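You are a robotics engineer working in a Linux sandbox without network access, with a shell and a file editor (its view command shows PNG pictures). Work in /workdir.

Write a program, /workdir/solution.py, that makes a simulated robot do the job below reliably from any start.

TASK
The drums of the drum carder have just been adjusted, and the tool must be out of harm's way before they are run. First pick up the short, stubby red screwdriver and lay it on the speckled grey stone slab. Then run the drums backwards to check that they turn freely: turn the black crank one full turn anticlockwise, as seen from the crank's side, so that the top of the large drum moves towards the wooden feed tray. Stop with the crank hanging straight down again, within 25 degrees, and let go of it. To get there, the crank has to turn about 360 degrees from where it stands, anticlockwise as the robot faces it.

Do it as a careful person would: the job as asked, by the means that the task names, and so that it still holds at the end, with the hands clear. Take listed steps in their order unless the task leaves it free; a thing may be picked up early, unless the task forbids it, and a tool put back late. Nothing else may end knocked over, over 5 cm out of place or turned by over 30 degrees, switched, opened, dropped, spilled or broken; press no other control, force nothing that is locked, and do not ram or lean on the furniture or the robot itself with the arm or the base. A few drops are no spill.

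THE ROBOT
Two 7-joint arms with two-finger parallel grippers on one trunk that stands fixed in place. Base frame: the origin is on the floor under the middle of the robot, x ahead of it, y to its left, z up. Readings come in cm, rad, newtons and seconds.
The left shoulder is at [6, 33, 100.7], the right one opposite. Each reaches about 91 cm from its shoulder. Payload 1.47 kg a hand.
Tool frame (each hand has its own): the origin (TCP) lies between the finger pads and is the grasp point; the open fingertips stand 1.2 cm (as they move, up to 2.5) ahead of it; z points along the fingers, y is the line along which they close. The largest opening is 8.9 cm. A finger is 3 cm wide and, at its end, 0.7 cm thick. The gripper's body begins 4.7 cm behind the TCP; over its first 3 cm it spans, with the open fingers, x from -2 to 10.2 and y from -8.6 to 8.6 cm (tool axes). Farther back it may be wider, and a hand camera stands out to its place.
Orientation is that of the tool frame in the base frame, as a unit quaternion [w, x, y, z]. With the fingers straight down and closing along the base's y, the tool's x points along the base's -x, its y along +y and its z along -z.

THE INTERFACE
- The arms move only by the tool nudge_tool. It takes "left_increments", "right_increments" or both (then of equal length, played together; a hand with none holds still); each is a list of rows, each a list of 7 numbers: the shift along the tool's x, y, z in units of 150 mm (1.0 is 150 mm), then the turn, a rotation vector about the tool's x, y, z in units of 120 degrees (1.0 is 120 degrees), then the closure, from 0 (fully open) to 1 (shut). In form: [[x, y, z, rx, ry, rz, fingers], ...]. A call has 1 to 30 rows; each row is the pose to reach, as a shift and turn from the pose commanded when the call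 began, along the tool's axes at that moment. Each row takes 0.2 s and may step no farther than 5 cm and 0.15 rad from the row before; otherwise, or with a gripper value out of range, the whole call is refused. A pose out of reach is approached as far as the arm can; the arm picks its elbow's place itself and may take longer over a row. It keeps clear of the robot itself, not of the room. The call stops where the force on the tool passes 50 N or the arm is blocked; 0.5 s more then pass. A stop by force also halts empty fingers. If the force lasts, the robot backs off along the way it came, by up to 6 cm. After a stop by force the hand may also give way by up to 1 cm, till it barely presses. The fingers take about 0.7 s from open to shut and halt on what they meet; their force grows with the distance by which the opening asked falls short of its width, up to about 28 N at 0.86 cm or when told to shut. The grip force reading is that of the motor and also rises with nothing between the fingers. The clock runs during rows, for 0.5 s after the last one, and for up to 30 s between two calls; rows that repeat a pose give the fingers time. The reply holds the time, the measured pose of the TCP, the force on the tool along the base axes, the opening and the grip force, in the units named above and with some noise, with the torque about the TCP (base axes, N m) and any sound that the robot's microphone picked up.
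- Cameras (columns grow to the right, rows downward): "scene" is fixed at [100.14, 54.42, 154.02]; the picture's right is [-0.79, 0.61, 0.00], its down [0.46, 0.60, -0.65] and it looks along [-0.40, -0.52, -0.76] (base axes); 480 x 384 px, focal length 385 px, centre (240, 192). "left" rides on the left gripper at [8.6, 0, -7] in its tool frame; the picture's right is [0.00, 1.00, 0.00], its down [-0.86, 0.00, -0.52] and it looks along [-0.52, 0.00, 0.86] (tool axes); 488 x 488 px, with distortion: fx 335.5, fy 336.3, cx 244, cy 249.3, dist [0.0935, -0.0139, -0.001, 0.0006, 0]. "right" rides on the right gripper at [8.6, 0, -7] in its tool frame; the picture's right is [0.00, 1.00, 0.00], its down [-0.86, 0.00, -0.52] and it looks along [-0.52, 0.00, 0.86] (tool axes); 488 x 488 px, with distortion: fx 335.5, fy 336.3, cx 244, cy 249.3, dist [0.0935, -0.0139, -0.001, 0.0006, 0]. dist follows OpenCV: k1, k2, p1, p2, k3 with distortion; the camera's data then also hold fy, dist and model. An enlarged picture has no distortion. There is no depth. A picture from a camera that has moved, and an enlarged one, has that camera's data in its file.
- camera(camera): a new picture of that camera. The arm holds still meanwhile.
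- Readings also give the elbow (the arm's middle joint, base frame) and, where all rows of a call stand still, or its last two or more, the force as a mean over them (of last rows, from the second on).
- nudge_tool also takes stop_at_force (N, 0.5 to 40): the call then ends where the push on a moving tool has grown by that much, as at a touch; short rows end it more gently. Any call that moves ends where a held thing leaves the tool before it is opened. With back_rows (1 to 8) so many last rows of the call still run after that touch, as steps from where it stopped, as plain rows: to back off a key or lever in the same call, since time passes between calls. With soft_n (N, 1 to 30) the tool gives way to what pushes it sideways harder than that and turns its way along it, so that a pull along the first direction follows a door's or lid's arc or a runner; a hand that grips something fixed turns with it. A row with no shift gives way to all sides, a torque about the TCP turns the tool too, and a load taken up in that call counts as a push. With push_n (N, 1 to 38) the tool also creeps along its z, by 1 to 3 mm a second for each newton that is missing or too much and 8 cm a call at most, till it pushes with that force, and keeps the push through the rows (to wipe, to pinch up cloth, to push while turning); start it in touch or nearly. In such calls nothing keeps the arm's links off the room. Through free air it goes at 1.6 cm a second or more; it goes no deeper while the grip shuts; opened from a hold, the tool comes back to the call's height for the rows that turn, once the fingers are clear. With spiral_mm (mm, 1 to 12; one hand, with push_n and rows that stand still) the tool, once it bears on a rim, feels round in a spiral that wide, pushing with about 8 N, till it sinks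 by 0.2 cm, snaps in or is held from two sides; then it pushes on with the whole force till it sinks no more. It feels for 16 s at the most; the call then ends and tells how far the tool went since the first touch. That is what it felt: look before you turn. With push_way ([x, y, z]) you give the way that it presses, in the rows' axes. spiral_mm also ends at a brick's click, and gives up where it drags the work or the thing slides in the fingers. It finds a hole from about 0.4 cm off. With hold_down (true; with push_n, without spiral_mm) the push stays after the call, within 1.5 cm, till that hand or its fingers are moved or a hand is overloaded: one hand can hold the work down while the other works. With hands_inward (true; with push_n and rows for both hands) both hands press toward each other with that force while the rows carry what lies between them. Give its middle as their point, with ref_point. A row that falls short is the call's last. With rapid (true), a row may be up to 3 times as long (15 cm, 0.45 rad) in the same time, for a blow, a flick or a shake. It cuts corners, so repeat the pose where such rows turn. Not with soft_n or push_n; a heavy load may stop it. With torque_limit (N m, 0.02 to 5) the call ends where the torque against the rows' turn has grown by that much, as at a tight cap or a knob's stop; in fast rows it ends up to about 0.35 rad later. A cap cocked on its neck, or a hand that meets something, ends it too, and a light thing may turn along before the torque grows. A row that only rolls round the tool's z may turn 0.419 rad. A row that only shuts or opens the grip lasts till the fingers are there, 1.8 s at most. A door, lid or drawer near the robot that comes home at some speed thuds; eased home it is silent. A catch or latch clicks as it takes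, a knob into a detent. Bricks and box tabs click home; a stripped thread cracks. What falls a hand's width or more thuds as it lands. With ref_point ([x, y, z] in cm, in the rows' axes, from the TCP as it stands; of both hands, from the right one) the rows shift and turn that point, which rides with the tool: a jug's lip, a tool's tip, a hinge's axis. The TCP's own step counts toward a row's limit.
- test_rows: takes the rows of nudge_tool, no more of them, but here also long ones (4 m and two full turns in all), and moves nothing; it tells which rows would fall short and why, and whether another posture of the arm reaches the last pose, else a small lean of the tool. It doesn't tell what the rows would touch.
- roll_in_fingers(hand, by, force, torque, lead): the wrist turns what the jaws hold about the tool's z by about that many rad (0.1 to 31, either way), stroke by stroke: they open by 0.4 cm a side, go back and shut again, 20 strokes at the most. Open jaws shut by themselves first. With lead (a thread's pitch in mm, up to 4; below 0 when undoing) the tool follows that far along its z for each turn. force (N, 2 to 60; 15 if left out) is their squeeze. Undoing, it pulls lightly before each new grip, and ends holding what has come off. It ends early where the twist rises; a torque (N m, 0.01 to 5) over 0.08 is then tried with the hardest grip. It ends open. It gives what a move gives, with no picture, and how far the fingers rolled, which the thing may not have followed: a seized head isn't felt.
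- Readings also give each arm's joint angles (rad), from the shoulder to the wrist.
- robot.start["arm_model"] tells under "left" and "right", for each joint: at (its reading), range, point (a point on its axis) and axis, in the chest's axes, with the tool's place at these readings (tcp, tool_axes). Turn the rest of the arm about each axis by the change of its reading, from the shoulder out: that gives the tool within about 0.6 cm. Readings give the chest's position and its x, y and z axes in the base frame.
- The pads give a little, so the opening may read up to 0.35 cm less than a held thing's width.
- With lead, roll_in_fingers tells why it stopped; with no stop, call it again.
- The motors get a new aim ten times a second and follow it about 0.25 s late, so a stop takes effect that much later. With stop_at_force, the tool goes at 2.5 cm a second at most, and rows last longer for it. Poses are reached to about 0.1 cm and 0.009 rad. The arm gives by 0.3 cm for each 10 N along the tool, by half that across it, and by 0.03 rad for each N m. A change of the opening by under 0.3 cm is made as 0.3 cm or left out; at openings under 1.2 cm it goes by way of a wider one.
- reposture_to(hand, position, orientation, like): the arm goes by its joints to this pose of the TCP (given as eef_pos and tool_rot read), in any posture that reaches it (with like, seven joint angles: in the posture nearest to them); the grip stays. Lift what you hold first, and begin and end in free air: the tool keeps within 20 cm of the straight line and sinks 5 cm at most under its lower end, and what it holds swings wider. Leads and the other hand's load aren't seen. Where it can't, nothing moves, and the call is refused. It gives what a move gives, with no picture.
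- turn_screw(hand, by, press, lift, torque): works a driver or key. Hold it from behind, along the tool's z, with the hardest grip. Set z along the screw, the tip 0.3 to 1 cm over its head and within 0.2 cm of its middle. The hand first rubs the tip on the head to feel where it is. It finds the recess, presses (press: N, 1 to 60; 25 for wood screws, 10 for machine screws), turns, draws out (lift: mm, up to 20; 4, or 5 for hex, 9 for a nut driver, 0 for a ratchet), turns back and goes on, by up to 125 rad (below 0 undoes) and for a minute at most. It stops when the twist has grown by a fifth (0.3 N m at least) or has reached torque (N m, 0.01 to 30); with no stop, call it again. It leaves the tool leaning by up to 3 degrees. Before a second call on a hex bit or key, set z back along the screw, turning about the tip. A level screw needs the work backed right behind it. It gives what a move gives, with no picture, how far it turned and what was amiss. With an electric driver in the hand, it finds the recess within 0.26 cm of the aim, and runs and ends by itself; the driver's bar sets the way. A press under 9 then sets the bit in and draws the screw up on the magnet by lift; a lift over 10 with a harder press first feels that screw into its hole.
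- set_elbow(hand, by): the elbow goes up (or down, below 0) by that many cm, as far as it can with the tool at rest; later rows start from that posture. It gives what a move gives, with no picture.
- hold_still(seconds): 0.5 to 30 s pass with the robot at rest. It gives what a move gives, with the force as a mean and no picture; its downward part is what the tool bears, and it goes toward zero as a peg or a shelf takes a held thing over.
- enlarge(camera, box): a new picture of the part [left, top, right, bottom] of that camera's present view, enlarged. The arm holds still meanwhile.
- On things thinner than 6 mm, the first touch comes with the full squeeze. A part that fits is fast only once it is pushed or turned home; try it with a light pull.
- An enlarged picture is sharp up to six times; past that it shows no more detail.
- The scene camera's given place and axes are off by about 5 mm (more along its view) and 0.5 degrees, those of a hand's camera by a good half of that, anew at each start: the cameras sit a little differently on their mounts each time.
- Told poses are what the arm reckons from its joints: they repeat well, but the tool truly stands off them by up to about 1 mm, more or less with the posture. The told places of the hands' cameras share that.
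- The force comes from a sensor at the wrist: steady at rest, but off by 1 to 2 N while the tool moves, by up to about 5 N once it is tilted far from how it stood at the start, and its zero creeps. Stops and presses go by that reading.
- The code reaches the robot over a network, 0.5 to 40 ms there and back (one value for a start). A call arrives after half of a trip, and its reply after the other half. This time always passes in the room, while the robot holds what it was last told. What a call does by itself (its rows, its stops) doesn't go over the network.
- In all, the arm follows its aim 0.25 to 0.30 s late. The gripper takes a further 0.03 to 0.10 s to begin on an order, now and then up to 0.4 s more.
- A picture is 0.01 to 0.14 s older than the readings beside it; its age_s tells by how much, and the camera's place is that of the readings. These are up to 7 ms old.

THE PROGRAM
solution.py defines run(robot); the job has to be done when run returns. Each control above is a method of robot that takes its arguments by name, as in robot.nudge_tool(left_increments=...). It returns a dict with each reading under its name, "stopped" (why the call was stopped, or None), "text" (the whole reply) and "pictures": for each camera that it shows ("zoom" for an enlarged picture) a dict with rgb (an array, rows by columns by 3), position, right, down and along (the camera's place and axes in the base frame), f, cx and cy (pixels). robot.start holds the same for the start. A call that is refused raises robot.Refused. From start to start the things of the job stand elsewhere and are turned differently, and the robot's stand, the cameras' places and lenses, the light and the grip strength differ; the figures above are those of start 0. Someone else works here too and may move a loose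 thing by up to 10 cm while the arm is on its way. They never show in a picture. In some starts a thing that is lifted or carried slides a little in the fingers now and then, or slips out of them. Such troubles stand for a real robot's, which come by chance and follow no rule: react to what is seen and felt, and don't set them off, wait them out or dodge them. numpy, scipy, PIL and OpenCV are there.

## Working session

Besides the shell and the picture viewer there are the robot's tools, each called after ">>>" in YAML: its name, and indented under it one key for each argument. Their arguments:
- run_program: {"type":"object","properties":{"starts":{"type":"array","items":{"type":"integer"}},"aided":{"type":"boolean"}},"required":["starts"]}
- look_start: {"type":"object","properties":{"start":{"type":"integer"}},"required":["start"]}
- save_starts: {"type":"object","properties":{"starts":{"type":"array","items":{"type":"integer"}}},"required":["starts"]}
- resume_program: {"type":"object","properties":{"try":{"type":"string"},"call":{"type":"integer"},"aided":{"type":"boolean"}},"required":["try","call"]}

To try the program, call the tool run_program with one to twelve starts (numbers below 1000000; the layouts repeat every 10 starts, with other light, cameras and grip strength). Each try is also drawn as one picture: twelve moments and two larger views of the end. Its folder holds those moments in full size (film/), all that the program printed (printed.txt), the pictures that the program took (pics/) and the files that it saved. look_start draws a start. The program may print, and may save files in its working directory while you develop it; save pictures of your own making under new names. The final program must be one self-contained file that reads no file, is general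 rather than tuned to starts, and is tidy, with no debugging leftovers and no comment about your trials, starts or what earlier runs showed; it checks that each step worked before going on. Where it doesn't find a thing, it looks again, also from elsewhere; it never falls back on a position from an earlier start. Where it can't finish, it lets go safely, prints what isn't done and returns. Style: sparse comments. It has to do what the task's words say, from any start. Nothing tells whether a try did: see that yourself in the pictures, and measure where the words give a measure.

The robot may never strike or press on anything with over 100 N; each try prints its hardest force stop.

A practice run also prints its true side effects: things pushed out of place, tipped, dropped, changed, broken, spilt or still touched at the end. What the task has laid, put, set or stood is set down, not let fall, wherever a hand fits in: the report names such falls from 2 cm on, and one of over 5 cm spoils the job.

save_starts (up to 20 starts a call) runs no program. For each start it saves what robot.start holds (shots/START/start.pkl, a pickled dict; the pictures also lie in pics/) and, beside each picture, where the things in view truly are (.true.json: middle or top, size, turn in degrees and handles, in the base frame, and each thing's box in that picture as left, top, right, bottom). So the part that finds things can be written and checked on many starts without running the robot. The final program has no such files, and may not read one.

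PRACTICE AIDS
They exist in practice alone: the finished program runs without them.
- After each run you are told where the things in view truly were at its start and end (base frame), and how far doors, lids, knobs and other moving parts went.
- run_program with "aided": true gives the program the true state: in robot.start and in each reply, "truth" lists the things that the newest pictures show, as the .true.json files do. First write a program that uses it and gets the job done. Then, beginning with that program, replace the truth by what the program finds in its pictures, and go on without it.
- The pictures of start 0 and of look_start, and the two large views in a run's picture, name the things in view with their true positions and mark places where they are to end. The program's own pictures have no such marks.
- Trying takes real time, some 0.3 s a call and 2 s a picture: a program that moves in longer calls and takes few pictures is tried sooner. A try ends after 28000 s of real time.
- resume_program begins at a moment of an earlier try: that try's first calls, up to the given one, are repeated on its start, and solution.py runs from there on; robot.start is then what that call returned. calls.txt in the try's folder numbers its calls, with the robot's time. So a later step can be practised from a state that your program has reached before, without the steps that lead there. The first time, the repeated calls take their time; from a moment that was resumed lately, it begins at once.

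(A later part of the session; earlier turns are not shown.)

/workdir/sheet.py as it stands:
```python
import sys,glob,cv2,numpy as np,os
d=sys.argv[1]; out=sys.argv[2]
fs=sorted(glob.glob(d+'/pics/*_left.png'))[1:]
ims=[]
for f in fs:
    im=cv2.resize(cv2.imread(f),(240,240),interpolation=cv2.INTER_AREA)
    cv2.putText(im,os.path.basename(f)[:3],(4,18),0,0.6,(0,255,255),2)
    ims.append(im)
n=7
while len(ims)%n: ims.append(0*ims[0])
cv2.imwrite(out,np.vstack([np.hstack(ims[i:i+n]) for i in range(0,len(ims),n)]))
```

>>> run_program:
  starts: [20,21,23,24,25,26,28,29]
  aided: true

```text
start 20: the program ran to its end; ended at 108 s after 60 calls; force stops 0; side effects: none; picture: runs/032_start20/film.png
truly, at the start (base frame, cm): stubby screwdriver middle [80.3, -9.9, 85.9], turned 135.0 degrees; granite slab middle [72.4, 27.5, 80.8], turned 11.0 degrees; crank middle [52.3, -15.7, 87.0], turned to 0.0 degrees (shut 0.0, open 360.0); crank side rear block screw middle [53.8, -20.1, 93.2], turned to -0.0 degrees (shut 0.0, open 360.0); crank side bearing block middle [55.1, -18.7, 91.1], slid to -0.08 (shut -0.2, open 0.4); yellow hold-down lever middle [46.6, -29.7, 88.8], turned to 0.0 degrees (shut 0.0, open 90.0); crank side front block screw middle [59.0, -14.9, 93.2], turned to -0.0 degrees (shut 0.0, open 360.0); hold-down jaw middle [48.6, -27.7, 87.9], slid to -0.01 (shut -0.1, open 0.2); rear cap screw middle [63.5, -10.3, 92.9], turned to -0.0 degrees (shut 0.0, open 360.0); ink pad middle [36.1, 26.9, 80.8], turned 135.0 degrees; crank grip middle [47.5, -12.9, 79.8], turned to 0.0 degrees (shut 0.0, open 360.0); fibre guard middle [64.8, -11.4, 92.9], slid to 0.0 (shut 0.0, open 0.8); fibre guard screw middle [64.8, -11.5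, 92.8], turned to -0.0 degrees (shut 0.0, open 360.0); large drum middle [64.7, -27.5, 90.0], turned to 0.0 degrees (shut 0.0, open 360.0); front cap screw middle [68.3, -5.4, 92.9], turned to -0.0 degrees (shut 0.0, open 360.0); sponge middle [51.6, 38.9, 81.6]
truly, at the end (base frame, cm): stubby screwdriver middle [72.9, 27.3, 82.9], turned -169.0 degrees; granite slab middle [72.4, 27.5, 80.8], turned 11.0 degrees; crank middle [52.3, -15.7, 87.0], turned to 0.1 degrees (shut 0.0, open 360.0); crank side rear block screw middle [53.8, -20.1, 93.2], turned to 0.0 degrees (shut 0.0, open 360.0); yellow hold-down lever middle [46.6, -29.7, 88.8], turned to 0.0 degrees (shut 0.0, open 90.0); crank side bearing block middle [55.1, -18.7, 91.1], slid to -0.08 (shut -0.2, open 0.4); hold-down jaw middle [48.6, -27.7, 87.9], slid to -0.01 (shut -0.1, open 0.2); large drum middle [64.7, -27.5, 90.0], turned to 0.1 degrees (shut 0.0, open 360.0); crank side front block screw middle [59.0, -14.9, 93.2], turned to 0.0 degrees (shut 0.0, open 360.0); pulley side bearing block middle [74.0, -37.7, 91.1], slid to 0.01 (shut -0.2, open 0.4); fibre guard middle [64.8, -11.4, 92.9], slid to -0.0 (shut 0.0, open 0.8); fibre guard screw middle [64.8, -11.5, 92.8], turned to 0.0 degrees (shut 0.0, open 360.0); sponge middle [51.6, 38.9, 81.6]; drum carder middle [70.8, -21.8, 87.7], turned 135.0 degrees; small drum middle [75.3, -18.7, 88.9], turned to 0.0 degrees (shut 0.0, open 360.0); ink pad middle [36.1, 26.9, 80.8], turned 135.0 degrees
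truly, parts that move: crank turns from 0 (shut) to 360 (open) degrees: 0 at the start, 0 to 0.1 on the way, 0.1 at the end; crank side rear block screw turns from 0 (shut) to 360 (open) degrees: -0 at the start, -0 to -0 on the way, 0 at the end; crank side bearing block slides from -2 (shut) to 4 (open) mm: -0.8 at the start, -0.8 to -0.8 on the way, -0.8 at the end; yellow hold-down lever turns from 0 (shut) to 90 (open) degrees: 0 at the start, 0 to 0 on the way, 0 at the end; crank side front block screw turns from 0 (shut) to 360 (open) degrees: -0 at the start, -0 to -0 on the way, 0 at the end; hold-down jaw slides from -1 (shut) to 2 (open) mm: -0.1 at the start, -0.1 to -0.1 on the way, -0.1 at the end; rear cap screw turns from 0 (shut) to 360 (open) degrees: -0 at the start, -0 to -0 on the way, 0 at the end; crank grip turns from 0 (shut) to 360 (open) degrees: 0 at the start, 0 to 0 on the way, -0 at the end

start 21: the program ran to its end; ended at 81 s after 53 calls; force stops 0; side effects: none; picture: runs/032_start21/film.png
truly, at the start (base frame, cm): stubby screwdriver middle [76.8, 0.7, 85.9], turned 135.0 degrees; granite slab middle [70.2, 39.1, 80.8], turned 76.0 degrees; crank middle [48.7, -5.1, 87.0], turned to 0.0 degrees (shut 0.0, open 360.0); crank side rear block screw middle [50.2, -9.5, 93.2], turned to -0.0 degrees (shut 0.0, open 360.0); yellow hold-down lever middle [43.1, -19.1, 88.8], turned to 0.0 degrees (shut 0.0, open 90.0); crank side bearing block middle [51.6, -8.1, 91.1], slid to -0.08 (shut -0.2, open 0.4); hold-down jaw middle [45.1, -17.1, 87.9], slid to -0.01 (shut -0.1, open 0.2); crank side front block screw middle [55.4, -4.3, 93.2], turned to -0.0 degrees (shut 0.0, open 360.0); rear cap screw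 middle [60.0, 0.4, 92.9], turned to -0.0 degrees (shut 0.0, open 360.0); ink pad middle [32.5, 37.5, 80.8], turned 135.0 degrees; fibre guard middle [61.3, -0.8, 92.9], slid to 0.0 (shut 0.0, open 0.8); fibre guard screw middle [61.3, -0.9, 92.8], turned to -0.0 degrees (shut 0.0, open 360.0); large drum middle [61.2, -16.9, 90.0], turned to 0.0 degrees (shut 0.0, open 360.0); crank grip middle [44.0, -2.3, 79.8], turned to 0.0 degrees (shut 0.0, open 360.0); sponge middle [48.1, 49.5, 81.6]; drum carder middle [67.3, -11.2, 87.7], turned 135.0 degrees
truly, at the end (base frame, cm): stubby screwdriver middle [70.4, 37.0, 82.9], turned 148.0 degrees; granite slab middle [70.2, 39.1, 80.8], turned 76.0 degrees; crank middle [48.8, -5.1, 87.0], turned to 0.0 degrees (shut 0.0, open 360.0); pulley side rear block screw middle [69.2, -28.4, 93.2], turned to 0.0 degrees (shut 0.0, open 360.0); pulley side bearing block middle [70.4, -27.1, 91.1], slid to 0.01 (shut -0.2, open 0.4); yellow hold-down lever middle [43.1, -19.1, 88.8], turned to 0.0 degrees (shut 0.0, open 90.0); large drum middle [61.2, -16.9, 90.0], turned to 0.0 degrees (shut 0.0, open 360.0); hold-down jaw middle [45.1, -17.1, 87.9], slid to -0.01 (shut -0.1, open 0.2); crank side bearing block middle [51.6, -8.1, 91.1], slid to -0.08 (shut -0.2, open 0.4); sponge middle [48.1, 49.5, 81.6]; fibre guard middle [61.3, -0.8, 92.9], slid to 0.0 (shut 0.0, open 0.8); ink pad middle [32.5, 37.5, 80.8], turned 135.0 degrees; drum carder middle [67.3, -11.2, 87.7], turned 135.0 degrees; small drum middle [71.8, -8.1, 88.9], turned to 0.0 degrees (shut 0.0, open 360.0)
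truly, parts that move: crank turns from 0 (shut) to 360 (open) degrees: 0 at the start, 0 to 0 on the way, 0 at the end; crank side rear block screw turns from 0 (shut) to 360 (open) degrees: -0 at the start, -0 to -0 on the way, 0 at the end; yellow hold-down lever turns from 0 (shut) to 90 (open) degrees: 0 at the start, 0 to 0 on the way, 0 at the end; crank side bearing block slides from -2 (shut) to 4 (open) mm: -0.8 at the start, -0.8 to -0.8 on the way, -0.8 at the end; hold-down jaw slides from -1 (shut) to 2 (open) mm: -0.1 at the start, -0.1 to -0.1 on the way, -0.1 at the end; crank side front block screw turns from 0 (shut) to 360 (open) degrees: -0 at the start, -0 to -0 on the way, 0 at the end; rear cap screw turns from 0 (shut) to 360 (open) degrees: -0 at the start, -0 to -0 on the way, 0 at the end; fibre guard slides from 0 (shut) to 8 (open) mm: 0 at the start, 0 to 0 on the way, 0 at the end

start 23: the program ran to its end; ended at 274 s after 134 calls; force stops 0; side effects: stubby screwdriver was dropped, not set down; stubby screwdriver was let fall 6 cm into its place; picture: runs/032_start23/film.png
truly, at the start (base frame, cm): stubby screwdriver middle [80.3, -2.8, 85.9], turned 135.0 degrees; granite slab middle [59.8, 20.3, 80.8], turned 2.0 degrees; crank middle [52.3, -8.6, 87.0], turned to 0.0 degrees (shut 0.0, open 360.0); yellow hold-down lever middle [46.6, -22.7, 88.8], turned to 0.0 degrees (shut 0.0, open 90.0); crank side rear block screw middle [53.8, -13.0, 93.2], turned to -0.0 degrees (shut 0.0, open 360.0); hold-down jaw middle [48.6, -20.6, 87.9], slid to -0.01 (shut -0.1, open 0.2); crank side bearing block middle [55.1, -11.6, 91.1], slid to -0.08 (shut -0.2, open 0.4); crank side front block screw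 middle [59.0, -7.8, 93.2], turned to -0.0 degrees (shut 0.0, open 360.0); ink pad middle [36.1, 34.0, 80.8], turned 135.0 degrees; crank grip middle [47.5, -5.8, 79.8], turned to 0.0 degrees (shut 0.0, open 360.0); large drum middle [64.7, -20.4, 90.0], turned to 0.0 degrees (shut 0.0, open 360.0); rear cap screw middle [63.5, -3.2, 92.9], turned to -0.0 degrees (shut 0.0, open 360.0); fibre guard middle [64.8, -4.3, 92.9], slid to 0.0 (shut 0.0, open 0.8); fibre guard screw middle [64.8, -4.5, 92.8], turned to -0.0 degrees (shut 0.0, open 360.0); front cap screw middle [68.3, 1.7, 92.9], turned to -0.0 degrees (shut 0.0, open 360.0); sponge middle [51.6, 46.0, 81.6]
truly, at the end (base frame, cm): stubby screwdriver middle [73.8, 1.9, 85.9], turned 73.0 degrees; granite slab middle [59.8, 20.3, 80.8], turned 2.0 degrees; crank middle [52.3, -8.6, 87.0], turned to 0.3 degrees (shut 0.0, open 360.0); yellow hold-down lever middle [46.6, -22.7, 88.8], turned to 0.0 degrees (shut 0.0, open 90.0); hold-down jaw middle [48.6, -20.6, 87.9], slid to -0.01 (shut -0.1, open 0.2); large drum middle [64.7, -20.4, 90.0], turned to 0.3 degrees (shut 0.0, open 360.0); crank side bearing block middle [55.1, -11.6, 91.1], slid to -0.08 (shut -0.2, open 0.4); pulley side bearing block middle [74.0, -30.6, 91.1], slid to 0.01 (shut -0.2, open 0.4); crank side front block screw middle [59.0, -7.8, 93.2], turned to 0.0 degrees (shut 0.0, open 360.0); pulley side front block screw middle [77.9, -26.7, 93.2], turned to 0.0 degrees (shut 0.0, open 360.0); sponge middle [51.6, 46.0, 81.6]; fibre guard screw middle [64.8, -4.5, 92.8], turned to 0.0 degrees (shut 0.0, open 360.0); fibre guard middle [64.8, -4.3, 92.9], slid to 0.0 (shut 0.0, open 0.8); ink pad middle [36.1, 34.0, 80.8], turned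 135.0 degrees; drum carder middle [70.8, -14.7, 87.7], turned 135.0 degrees; small drum middle [75.3, -11.7, 88.9], turned to 0.1 degrees (shut 0.0, open 360.0)
truly, parts that move: crank turns from 0 (shut) to 360 (open) degrees: 0 at the start, 0 to 0.4 on the way, 0.3 at the end; yellow hold-down lever turns from 0 (shut) to 90 (open) degrees: 0 at the start, 0 to 0 on the way, 0 at the end; crank side rear block screw turns from 0 (shut) to 360 (open) degrees: -0 at the start, -0 to -0 on the way, 0 at the end; hold-down jaw slides from -1 (shut) to 2 (open) mm: -0.1 at the start, -0.1 to -0.1 on the way, -0.1 at the end; crank side bearing block slides from -2 (shut) to 4 (open) mm: -0.8 at the start, -0.8 to -0.8 on the way, -0.8 at the end; crank side front block screw turns from 0 (shut) to 360 (open) degrees: -0 at the start, -0 to -0 on the way, 0 at the end; crank grip turns from 0 (shut) to 360 (open) degrees: 0 at the start, 0 to 0 on the way, -0 at the end; large drum turns from 0 (shut) to 360 (open) degrees: 0 at the start, 0 to 0.4 on the way, 0.3 at the end
Not done: lay the screwdriver on the slab; turn the crank once anticlockwise (the screwdriver lies where the fingers cannot get at it).

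start 24: the program ran to its end; ended at 149 s after 90 calls; force stops 0; side effects: none; picture: runs/032_start24/film.png
truly, at the start (base frame, cm): stubby screwdriver middle [80.3, -2.8, 85.9], turned 135.0 degrees; granite slab middle [81.2, 38.9, 80.8], turned 39.0 degrees; crank middle [52.3, -8.6, 87.0], turned to 0.0 degrees (shut 0.0, open 360.0); crank side rear block screw middle [53.8, -13.0, 93.2], turned to -0.0 degrees (shut 0.0, open 360.0); crank side bearing block middle [55.1, -11.6, 91.1], slid to -0.08 (shut -0.2, open 0.4); yellow hold-down lever middle [46.6, -22.7, 88.8], turned to 0.0 degrees (shut 0.0, open 90.0); crank side front block screw middle [59.0, -7.8, 93.2], turned to -0.0 degrees (shut 0.0, open 360.0); hold-down jaw middle [48.6, -20.6, 87.9], slid to -0.01 (shut -0.1, open 0.2); ink pad middle [36.1, 34.0, 80.8], turned 135.0 degrees; rear cap screw middle [63.5, -3.2, 92.9], turned to -0.0 degrees (shut 0.0, open 360.0); fibre guard middle [64.8, -4.3, 92.9], slid to 0.0 (shut 0.0, open 0.8); fibre guard screw middle [64.8, -4.5, 92.8], turned to -0.0 degrees (shut 0.0, open 360.0); crank grip middle [47.5, -5.8, 79.8], turned to 0.0 degrees (shut 0.0, open 360.0); front cap screw middle [68.3, 1.7, 92.9], turned to -0.0 degrees (shut 0.0, open 360.0); large drum middle [64.7, -20.4, 90.0], turned to 0.0 degrees (shut 0.0, open 360.0); sponge middle [51.6, 46.0, 81.6]
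truly, at the end (base frame, cm): stubby screwdriver middle [81.0, 37.8, 82.9], turned 156.0 degrees; granite slab middle [81.2, 38.9, 80.8], turned 39.0 degrees; crank middle [52.3, -8.6, 87.0], turned to 0.2 degrees (shut 0.0, open 360.0); yellow hold-down lever middle [46.6, -22.7, 88.8], turned to 0.0 degrees (shut 0.0, open 90.0); hold-down jaw middle [48.6, -20.6, 87.9], slid to -0.01 (shut -0.1, open 0.2); large drum middle [64.7, -20.4, 90.0], turned to 0.2 degrees (shut 0.0, open 360.0); crank side bearing block middle [55.1, -11.6, 91.1], slid to -0.08 (shut -0.2, open 0.4); pulley side bearing block middle [74.0, -30.6, 91.1], slid to 0.01 (shut -0.2, open 0.4); crank side front block screw middle [59.0, -7.8, 93.2], turned to 0.0 degrees (shut 0.0, open 360.0); pulley side front block screw middle [77.9, -26.7, 93.2], turned to 0.0 degrees (shut 0.0, open 360.0); sponge middle [51.6, 46.0, 81.6]; fibre guard middle [64.8, -4.3, 92.9], slid to 0.0 (shut 0.0, open 0.8); ink pad middle [36.1, 34.0, 80.8], turned 135.0 degrees; drum carder middle [70.8, -14.7, 87.7], turned 135.0 degrees; small drum middle [75.3, -11.7, 88.9], turned to 0.0 degrees (shut 0.0, open 360.0)
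truly, parts that move: crank turns from 0 (shut) to 360 (open) degrees: 0 at the start, 0 to 0.2 on the way, 0.2 at the end; crank side rear block screw turns from 0 (shut) to 360 (open) degrees: -0 at the start, -0 to -0 on the way, 0 at the end; crank side bearing block slides from -2 (shut) to 4 (open) mm: -0.8 at the start, -0.8 to -0.8 on the way, -0.8 at the end; yellow hold-down lever turns from 0 (shut) to 90 (open) degrees: 0 at the start, 0 to 0 on the way, 0 at the end; crank side front block screw turns from 0 (shut) to 360 (open) degrees: -0 at the start, -0 to -0 on the way, 0 at the end; hold-down jaw slides from -1 (shut) to 2 (open) mm: -0.1 at the start, -0.1 to -0.1 on the way, -0.1 at the end; rear cap screw turns from 0 (shut) to 360 (open) degrees: -0 at the start, -0 to -0 on the way, 0 at the end; fibre guard slides from 0 (shut) to 8 (open) mm: 0 at the start, 0 to 0 on the way, 0 at the end

start 25: the program ran to its end; ended at 230 s after 128 calls; force stops 0; side effects: none; picture: runs/032_start25/film.png
truly, at the start (base frame, cm): stubby screwdriver middle [73.2, -9.9, 85.9], turned 135.0 degrees; granite slab middle [50.2, 12.0, 80.8], turned 138.0 degrees; crank middle [45.2, -15.7, 87.0], turned to 0.0 degrees (shut 0.0, open 360.0); crank side rear block screw middle [46.7, -20.1, 93.2], turned to -0.0 degrees (shut 0.0, open 360.0); crank side bearing block middle [48.0, -18.7, 91.1], slid to -0.08 (shut -0.2, open 0.4); crank side front block screw middle [51.9, -14.9, 93.2], turned to -0.0 degrees (shut 0.0, open 360.0); yellow hold-down lever middle [39.6, -29.7, 88.8], turned to 0.0 degrees (shut 0.0, open 90.0); hold-down jaw middle [41.5, -27.7, 87.9], slid to -0.01 (shut -0.1, open 0.2); rear cap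 screw middle [56.5, -10.3, 92.9], turned to -0.0 degrees (shut 0.0, open 360.0); fibre guard middle [57.8, -11.4, 92.9], slid to 0.0 (shut 0.0, open 0.8); fibre guard screw middle [57.8, -11.5, 92.8], turned to -0.0 degrees (shut 0.0, open 360.0); large drum middle [57.6, -27.5, 90.0], turned to 0.0 degrees (shut 0.0, open 360.0); crank grip middle [40.5, -12.9, 79.8], turned to 0.0 degrees (shut 0.0, open 360.0); front cap screw middle [61.2, -5.4, 92.9], turned to -0.0 degrees (shut 0.0, open 360.0); drum carder middle [63.8, -21.8, 87.7], turned 135.0 degrees; ink pad middle [29.0, 26.9, 80.8], turned 135.0 degrees
truly, at the end (base frame, cm): stubby screwdriver middle [50.7, 10.7, 82.9], turned 77.0 degrees; granite slab middle [50.2, 12.0, 80.8], turned 138.0 degrees; crank middle [45.2, -15.7, 87.0], turned to 0.2 degrees (shut 0.0, open 360.0); crank side rear block screw middle [46.7, -20.1, 93.2], turned to 0.0 degrees (shut 0.0, open 360.0); pulley side rear block screw middle [65.7, -39.0, 93.2], turned to 0.0 degrees (shut 0.0, open 360.0); large drum middle [57.6, -27.5, 90.0], turned to 0.2 degrees (shut 0.0, open 360.0); crank side front block screw middle [51.9, -14.9, 93.2], turned to 0.0 degrees (shut 0.0, open 360.0); crank side bearing block middle [48.0, -18.7, 91.1], slid to -0.08 (shut -0.2, open 0.4); pulley side bearing block middle [66.9, -37.7, 91.1], slid to 0.01 (shut -0.2, open 0.4); yellow hold-down lever middle [39.6, -29.7, 88.8], turned to 0.0 degrees (shut 0.0, open 90.0); hold-down jaw middle [41.5, -27.7, 87.9], slid to -0.01 (shut -0.1, open 0.2); fibre guard middle [57.8, -11.4, 92.9], slid to 0.0 (shut 0.0, open 0.8); fibre guard screw middle [57.8, -11.5, 92.8], turned to 0.0 degrees (shut 0.0, open 360.0); rear cap screw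 middle [56.5, -10.3, 92.9], turned to 0.0 degrees (shut 0.0, open 360.0); small drum middle [68.2, -18.7, 88.9], turned to 0.0 degrees (shut 0.0, open 360.0); drum carder middle [63.8, -21.8, 87.7], turned 135.0 degrees
truly, parts that move: crank turns from 0 (shut) to 360 (open) degrees: 0 at the start, 0 to 0.2 on the way, 0.2 at the end; crank side rear block screw turns from 0 (shut) to 360 (open) degrees: -0 at the start, -0 to -0 on the way, 0 at the end; crank side bearing block slides from -2 (shut) to 4 (open) mm: -0.8 at the start, -0.8 to -0.8 on the way, -0.8 at the end; crank side front block screw turns from 0 (shut) to 360 (open) degrees: -0 at the start, -0 to -0 on the way, 0 at the end; yellow hold-down lever turns from 0 (shut) to 90 (open) degrees: 0 at the start, 0 to 0 on the way, 0 at the end; hold-down jaw slides from -1 (shut) to 2 (open) mm: -0.1 at the start, -0.1 to -0.1 on the way, -0.1 at the end; rear cap screw turns from 0 (shut) to 360 (open) degrees: -0 at the start, -0 to -0 on the way, 0 at the end; fibre guard slides from 0 (shut) to 8 (open) mm: 0 at the start, 0 to 0 on the way, 0 at the end

start 26: the program ran to its end; ended at 130 s after 70 calls; force stops 0; side effects: none; picture: runs/032_start26/film.png
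truly, at the start (base frame, cm): stubby screwdriver middle [73.2, -9.9, 85.9], turned 135.0 degrees; granite slab middle [47.1, 14.2, 80.8], turned -42.0 degrees; crank middle [45.2, -15.7, 87.0], turned to 0.0 degrees (shut 0.0, open 360.0); crank side rear block screw middle [46.7, -20.1, 93.2], turned to -0.0 degrees (shut 0.0, open 360.0); yellow hold-down lever middle [39.6, -29.7, 88.8], turned to 0.0 degrees (shut 0.0, open 90.0); crank side bearing block middle [48.0, -18.7, 91.1], slid to -0.08 (shut -0.2, open 0.4); hold-down jaw middle [41.5, -27.7, 87.9], slid to -0.01 (shut -0.1, open 0.2); crank side front block screw middle [51.9, -14.9, 93.2], turned to -0.0 degrees (shut 0.0, open 360.0); large drum middle [57.6, -27.5, 90.0], turned to 0.0 degrees (shut 0.0, open 360.0); rear cap screw middle [56.5, -10.3, 92.9], turned to -0.0 degrees (shut 0.0, open 360.0); fibre guard screw middle [57.8, -11.5, 92.8], turned to -0.0 degrees (shut 0.0, open 360.0); fibre guard middle [57.8, -11.4, 92.9], slid to 0.0 (shut 0.0, open 0.8); crank grip middle [40.5, -12.9, 79.8], turned to 0.0 degrees (shut 0.0, open 360.0); drum carder middle [63.8, -21.8, 87.7], turned 135.0 degrees; small drum middle [68.2, -18.7, 88.9], turned to 0.0 degrees (shut 0.0, open 360.0); ink pad middle [29.0, 26.9, 80.8], turned 135.0 degrees
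truly, at the end (base frame, cm): stubby screwdriver middle [46.9, 14.3, 82.9], turned 104.0 degrees; granite slab middle [47.1, 14.2, 80.8], turned -42.0 degrees; crank middle [45.2, -15.7, 87.0], turned to 0.2 degrees (shut 0.0, open 360.0); pulley side rear block screw middle [65.7, -39.0, 93.2], turned to 0.0 degrees (shut 0.0, open 360.0); large drum middle [57.6, -27.5, 90.0], turned to 0.2 degrees (shut 0.0, open 360.0); crank side front block screw middle [51.9, -14.9, 93.2], turned to 0.0 degrees (shut 0.0, open 360.0); crank side bearing block middle [48.0, -18.7, 91.1], slid to -0.08 (shut -0.2, open 0.4); pulley side bearing block middle [66.9, -37.7, 91.1], slid to 0.01 (shut -0.2, open 0.4); yellow hold-down lever middle [39.6, -29.7, 88.8], turned to 0.0 degrees (shut 0.0, open 90.0); hold-down jaw middle [41.5, -27.7, 87.9], slid to -0.01 (shut -0.1, open 0.2); fibre guard middle [57.8, -11.4, 92.9], slid to 0.0 (shut 0.0, open 0.8); fibre guard screw middle [57.8, -11.5, 92.8], turned to -0.0 degrees (shut 0.0, open 360.0); rear cap screw middle [56.5, -10.3, 92.9], turned to -0.0 degrees (shut 0.0, open 360.0); small drum middle [68.2, -18.7, 88.9], turned to 0.0 degrees (shut 0.0, open 360.0); drum carder middle [63.8, -21.8, 87.7], turned 135.0 degrees; doffer pin middle [79.6, -33.0, 80.9], turned 134.0 degrees
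truly, parts that move: crank turns from 0 (shut) to 360 (open) degrees: 0 at the start, 0 to 0.2 on the way, 0.2 at the end; crank side rear block screw turns from 0 (shut) to 360 (open) degrees: -0 at the start, -0 to -0 on the way, 0 at the end; yellow hold-down lever turns from 0 (shut) to 90 (open) degrees: 0 at the start, 0 to 0 on the way, 0 at the end; crank side bearing block slides from -2 (shut) to 4 (open) mm: -0.8 at the start, -0.8 to -0.8 on the way, -0.8 at the end; hold-down jaw slides from -1 (shut) to 2 (open) mm: -0.1 at the start, -0.1 to -0.1 on the way, -0.1 at the end; crank side front block screw turns from 0 (shut) to 360 (open) degrees: -0 at the start, -0 to -0 on the way, 0 at the end; large drum turns from 0 (shut) to 360 (open) degrees: 0 at the start, 0 to 0.2 on the way, 0.2 at the end; rear cap screw turns from 0 (shut) to 360 (open) degrees: -0 at the start, -0 to -0 on the way, -0 at the end

start 28: the program ran to its end; ended at 65 s after 41 calls; force stops 0; side effects: none; picture: runs/032_start28/film.png
truly, at the start (base frame, cm): stubby screwdriver middle [76.8, 0.7, 85.9], turned 135.0 degrees; granite slab middle [70.0, 32.5, 80.8], turned 36.0 degrees; crank middle [48.7, -5.1, 87.0], turned to 0.0 degrees (shut 0.0, open 360.0); crank side rear block screw middle [50.2, -9.5, 93.2], turned to -0.0 degrees (shut 0.0, open 360.0); yellow hold-down lever middle [43.1, -19.1, 88.8], turned to 0.0 degrees (shut 0.0, open 90.0); hold-down jaw middle [45.1, -17.1, 87.9], slid to -0.01 (shut -0.1, open 0.2); crank side bearing block middle [51.6, -8.1, 91.1], slid to -0.08 (shut -0.2, open 0.4); crank side front block screw middle [55.4, -4.3, 93.2], turned to -0.0 degrees (shut 0.0, open 360.0); large drum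 middle [61.2, -16.9, 90.0], turned to 0.0 degrees (shut 0.0, open 360.0); crank grip middle [44.0, -2.3, 79.8], turned to 0.0 degrees (shut 0.0, open 360.0); rear cap screw middle [60.0, 0.4, 92.9], turned to -0.0 degrees (shut 0.0, open 360.0); fibre guard middle [61.3, -0.8, 92.9], slid to 0.0 (shut 0.0, open 0.8); fibre guard screw middle [61.3, -0.9, 92.8], turned to -0.0 degrees (shut 0.0, open 360.0); ink pad middle [32.5, 37.5, 80.8], turned 135.0 degrees; drum carder middle [67.3, -11.2, 87.7], turned 135.0 degrees; sponge middle [48.1, 49.5, 81.6]
truly, at the end (base frame, cm): stubby screwdriver middle [69.2, 32.7, 82.9], turned 169.0 degrees; granite slab middle [70.0, 32.5, 80.8], turned 36.0 degrees; crank middle [48.8, -5.1, 87.0], turned to 0.0 degrees (shut 0.0, open 360.0); pulley side rear block screw middle [69.2, -28.4, 93.2], turned to 0.0 degrees (shut 0.0, open 360.0); pulley side bearing block middle [70.4, -27.1, 91.1], slid to 0.01 (shut -0.2, open 0.4); yellow hold-down lever middle [43.1, -19.1, 88.8], turned to 0.0 degrees (shut 0.0, open 90.0); large drum middle [61.2, -16.9, 90.0], turned to 0.0 degrees (shut 0.0, open 360.0); hold-down jaw middle [45.1, -17.1, 87.9], slid to -0.01 (shut -0.1, open 0.2); crank side bearing block middle [51.6, -8.1, 91.1], slid to -0.08 (shut -0.2, open 0.4); crank side front block screw middle [55.4, -4.3, 93.2], turned to 0.0 degrees (shut 0.0, open 360.0); sponge middle [48.1, 49.5, 81.6]; fibre guard middle [61.3, -0.8, 92.9], slid to 0.0 (shut 0.0, open 0.8); ink pad middle [32.5, 37.5, 80.8], turned 135.0 degrees; drum carder middle [67.3, -11.2, 87.7], turned 135.0 degrees; small drum middle [71.8, -8.1, 88.9], turned to 0.0 degrees (shut 0.0, open 360.0)
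truly, parts that move: crank turns from 0 (shut) to 360 (open) degrees: 0 at the start, 0 to 0 on the way, 0 at the end; crank side rear block screw turns from 0 (shut) to 360 (open) degrees: -0 at the start, -0 to -0 on the way, 0 at the end; yellow hold-down lever turns from 0 (shut) to 90 (open) degrees: 0 at the start, 0 to 0 on the way, 0 at the end; hold-down jaw slides from -1 (shut) to 2 (open) mm: -0.1 at the start, -0.1 to -0.1 on the way, -0.1 at the end; crank side bearing block slides from -2 (shut) to 4 (open) mm: -0.8 at the start, -0.8 to -0.8 on the way, -0.8 at the end; crank side front block screw turns from 0 (shut) to 360 (open) degrees: -0 at the start, -0 to -0 on the way, 0 at the end; large drum turns from 0 (shut) to 360 (open) degrees: 0 at the start, 0 to 0 on the way, 0 at the end; crank grip turns from 0 (shut) to 360 (open) degrees: 0 at the start, 0 to 0 on the way, 0 at the end

start 29: the program ran to its end; ended at 65 s after 41 calls; force stops 0; side effects: none; picture: runs/032_start29/film.png
truly, at the start (base frame, cm): stubby screwdriver middle [83.8, -6.3, 85.9], turned 135.0 degrees; granite slab middle [80.4, 30.9, 80.8], turned -20.0 degrees; crank middle [55.8, -12.2, 87.0], turned to 0.0 degrees (shut 0.0, open 360.0); crank side rear block screw middle [57.3, -16.5, 93.2], turned to -0.0 degrees (shut 0.0, open 360.0); yellow hold-down lever middle [50.2, -26.2, 88.8], turned to 0.0 degrees (shut 0.0, open 90.0); hold-down jaw middle [52.1, -24.1, 87.9], slid to -0.01 (shut -0.1, open 0.2); crank side bearing block middle [58.6, -15.2, 91.1], slid to -0.08 (shut -0.2, open 0.4); crank side front block screw middle [62.5, -11.3, 93.2], turned to -0.0 degrees (shut 0.0, open 360.0); crank grip middle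 [51.1, -9.3, 79.8], turned to 0.0 degrees (shut 0.0, open 360.0); rear cap screw middle [67.1, -6.7, 92.9], turned to -0.0 degrees (shut 0.0, open 360.0); fibre guard middle [68.4, -7.9, 92.9], slid to 0.0 (shut 0.0, open 0.8); fibre guard screw middle [68.4, -8.0, 92.8], turned to -0.0 degrees (shut 0.0, open 360.0); ink pad middle [39.6, 30.4, 80.8], turned 135.0 degrees; large drum middle [68.2, -23.9, 90.0], turned to 0.0 degrees (shut 0.0, open 360.0); front cap screw middle [71.8, -1.9, 92.9], turned to -0.0 degrees (shut 0.0, open 360.0)
truly, at the end (base frame, cm): stubby screwdriver middle [79.5, 31.9, 82.9], turned 134.0 degrees; granite slab middle [80.4, 30.9, 80.8], turned -20.0 degrees; crank middle [55.8, -12.2, 87.0], turned to 0.0 degrees (shut 0.0, open 360.0); yellow hold-down lever middle [50.2, -26.2, 88.8], turned to 0.0 degrees (shut 0.0, open 90.0); crank side rear block screw middle [57.3, -16.5, 93.2], turned to -0.0 degrees (shut 0.0, open 360.0); hold-down jaw middle [52.1, -24.1, 87.9], slid to -0.01 (shut -0.1, open 0.2); crank side bearing block middle [58.6, -15.2, 91.1], slid to -0.08 (shut -0.2, open 0.4); large drum middle [68.2, -23.9, 90.0], turned to 0.0 degrees (shut 0.0, open 360.0); pulley side bearing block middle [77.5, -34.2, 91.1], slid to 0.01 (shut -0.2, open 0.4); sponge middle [55.2, 42.4, 81.6]; fibre guard middle [68.4, -7.9, 92.9], slid to 0.0 (shut 0.0, open 0.8); ink pad middle [39.6, 30.4, 80.8], turned 135.0 degrees; drum carder middle [74.4, -18.3, 87.7], turned 135.0 degrees; small drum middle [78.8, -15.2, 88.9], turned to 0.0 degrees (shut 0.0, open 360.0)
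truly, parts that move: crank turns from 0 (shut) to 360 (open) degrees: 0 at the start, 0 to 0 on the way, 0 at the end; crank side rear block screw turns from 0 (shut) to 360 (open) degrees: -0 at the start, -0 to -0 on the way, -0 at the end; yellow hold-down lever turns from 0 (shut) to 90 (open) degrees: 0 at the start, 0 to 0 on the way, 0 at the end; hold-down jaw slides from -1 (shut) to 2 (open) mm: -0.1 at the start, -0.1 to -0.1 on the way, -0.1 at the end; crank side bearing block slides from -2 (shut) to 4 (open) mm: -0.8 at the start, -0.8 to -0.8 on the way, -0.8 at the end; crank side front block screw turns from 0 (shut) to 360 (open) degrees: -0 at the start, -0 to -0 on the way, -0 at the end; crank grip turns from 0 (shut) to 360 (open) degrees: 0 at the start, 0 to 0 on the way, -0 at the end; rear cap screw turns from 0 (shut) to 360 (open) degrees: -0 at the start, -0 to -0 on the way, -0 at the end
```

```bash
cd /workdir && python3 summ.py 032 | sed 's/ sc [0-9.]*//g; s/slab([^)]*)//' | cut -c1-2300
```

```text
032_start20  @15.44 23.3 5.93 y315.5 G[-4.4 w1.7 s1 -2.8 [36. 8. -0.] hold 0.52] pick:F @12.26 18.93 5.93 y312.8 G[-4.4 w1.3 s1 -3.0 [36. 36. -5.] hold 0.10] DR[left way [3.04 4.57 0. ] draw @15.34 23.74 5.93 y310.9 G[-4.4 w1.7 s1 -2.8 [36. -0. -0.] hold 0.74] pick lay_: Slipped() @-6.57 37.59 1.33 y10.8 G[-4.4 w1.3 s1 -3.0 [ 1. -0. 0.] hold 0.91] pick lay_ 
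032_start21  @15.4 23.29 5.93 y315.2 G[-4.4 w1.7 s1 -3.1 [19. 5. 0.] hold 0.98] pick lay_: Slipped() @-7.42 30.59 1.33 y330.4 G[-4.4 w2.3 s1 -3.1 [23. -0. 0.] hold 0.96] pick STOP[51.9  the held thing left the too] lay_: Slipped() @-8.08 30.74 1.33 y328.5 G[-4.4 w2.3 s1 -3.2 [23. -0. -0.] hold 0.95] pick lay_ 
032_start23  @15.42 23.29 5.93 y315.4 G[-4.4 w1.7 s1 -2.9 [29. 7. -0.] hold 0.63] pick STOP[30.1  the held thing left the too] lay_: Slipped() @10.4 24.28 5.93 y315.0 G[-4.4 w1.3 s1 -2.9 [20. 10. -0.] hold 0.78] pick lay_: Slipped() @ 5.52 23.67 5.93 y317.9 None DR[left way [ 9.64 -0.17 0. ] draw @15.06 23.9 5.93 y317.0 G[-4.4 w1.7 s1 -2.9 [26. 1. -0.] hold 0.88] pick lay_: Slipped() @ 6.33 25.16 5.93 y246.9 G[-4.4 w3.1 s1 -5.4 [ 0. -16. -6.] hold 0.16] DR[left way [ 8.5 -1.57 0. ] draw search @ 6.81 24.5 5.93 y244.6 None DR[left way [ 8.47 -1. 0. ] draw search @ 6.79 23.63 5.93 y244.2 None DR[left way [ 8.42 -0.13 0. ] draw @ 6.44 23.02 5.93 y244.8 None DR[left way [8.78 0.48 0. ] draw @ 6.4 22.48 5.93 y245.6 None DR[left way [8.61 0.99 0. ] draw @ 6.24 22.12 5.93 y244.1 None DR[left way [9.06 1.38 0. ] draw @ 6.17 22.11 5.93 y243.0 None DR[left way [9.11 1.39 0. ] draw @ 6.86 22.02 5.93 y251.6 None DR[left way [8.44 1.48 0. ] draw @ 7.41 22. 5.93 y252.9 None Not done: lay the screwdriver on the slab; turn the crank once anticlockwise (the screwdriver lies where the fingers cannot get at it).
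032_start24  @15.44 23.29 5.93 y315.4 G[-4.4 w1.7 s1 -2.9 [29. 6. -0.] hold 0.63] pick STOP[29.5  the held thing left the too] lay_: Slipped() @14.23 23.38 5.93 y316.9 G[-4.4 w1.7 s1 -3.0 [23. 6. -0.] hold 0.78] pick:F @22.36 21.84 5.93 y316.6 G[-4.4 w2.3 s1 -3.1 [50. 22. -0.] hold 0.12] DR[left way [-7.02 1.65 0. ] draw @19.51 22.49 5.93 y322.6 G[-4.4 w2.3 s1 -2.8 [40. 19. -0.] hold 0.19] DR[left way [-4.2 1.01 0. ] draw @15.26 23.56 5.93 y322.7 G[-4.4 w1.7 s1 -2.9 [27. 9. -0.] hold 0.59] pick lay_: Slipped() @13.52 23.58 5.93 y326.4 G[-4.4 w1.7 s1 -3.0 [22. 10. -0.] hold 0.67] pick lay_: Slipped() @-4.92 34.7 1.33 y317.9 G[1.5 w4.6 s1 3.2 [23. -0. 0.] hold 1.03] pick lay_ 
032_start25  @15.43 23.28 5.93 y315.2 G[-4.4 w1.7 s1 -3.2 [19. 5. 0.] hold 0.90] pick:F @11.08 19.72 5.93 y311.9 G[-4.4 w1.7 s1 -3.2 [10. 17. -0.] hold 0.90] pick lay_: Slipped() @ 5.56 25.94 5.93 y253.0 G[-4.4 w3.1 s1 -5.4 [ -5. -43. -40.] hold 0.23] DR[left way [ 9.69 -2.42 0. ] draw search @ 6.44 26.14 5.93 y250.1 None DR[left way [ 8.78 -2.62 0. ] draw search @ 6.39 26.09 5.93 y251.9 None DR[left way [ 8.81 -2.56 0. ] draw search @ 6.4 26.03 5.93 y252.0 None DR[left way [ 8.85 -2.52 0. ] draw search @ 6.37 25.98 5.93 y252.9 None DR[left way [ 8.92 -2.48 0. ] draw search @ 6.38 25.94 5.93 y252.8 None DR[left way [ 8.77 -2.4 0. ] draw search @ 6.14 25.42 5.93 y257.0 None DR[left way [ 9.14 -1.92 0. ] draw @ 6.52 24.75 5.93 y257.7 G[1.5 w4.6 s1 4.4 [28. 2. 1.] hold 0.68] STOP[201.1  the force on the tool chang] pick lay_ 
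032_start26  @15.41 23.3 5.93 y315.2 G[-4.4 w1.7 s1 -3.2 [19. 5. 0.] hold 0.91] pick lay_: Slipped() @ 5.85 25.34 7.79 y241.4 G[-4.4 w3.1 s1 -3.1 [23. -8. 0.] hold 1.26] pick lay_: Slipped() @ 5.9 25.12 5.93 y295.8 None DR[left way [ 9.4 -1.62 0. ] draw @15.02 23.45 5.93 y295.3 G[1.5 w4.6 s1 4.0 [44. -0. -5.] hold 0.67] pick lay_ 
032_start28  @15.46 23.29 5.93 y315.6 G[-4.4 w1.7 s1 -3.1 [19. 5. 0.] hold 0.96] pick lay_: Slipped() @ 1.64 28.06 1.33 y340.5 G[-4.4 w2.3 s1 -3.6 [19. -0. 9.] hold 0.91] pick lay_ 
032_start29  @15.45 23.28 5.93 y315.3 G[-4.4 w1.7 s1 -2.8 [37. 8. 0.] hold 0.51] pick STOP[31.1  the held thing left the too] lay_: Slipped() @-0.84 28.84 1.33 y298.9 G[-4.4 w3.1 s1 -3.7 [18. 0. 15.] hold 0.92] pick lay_ 
```

```bash
cd /workdir && python3 sheet.py runs/032_start23 v/s23.png
```

```text
(no output)
```

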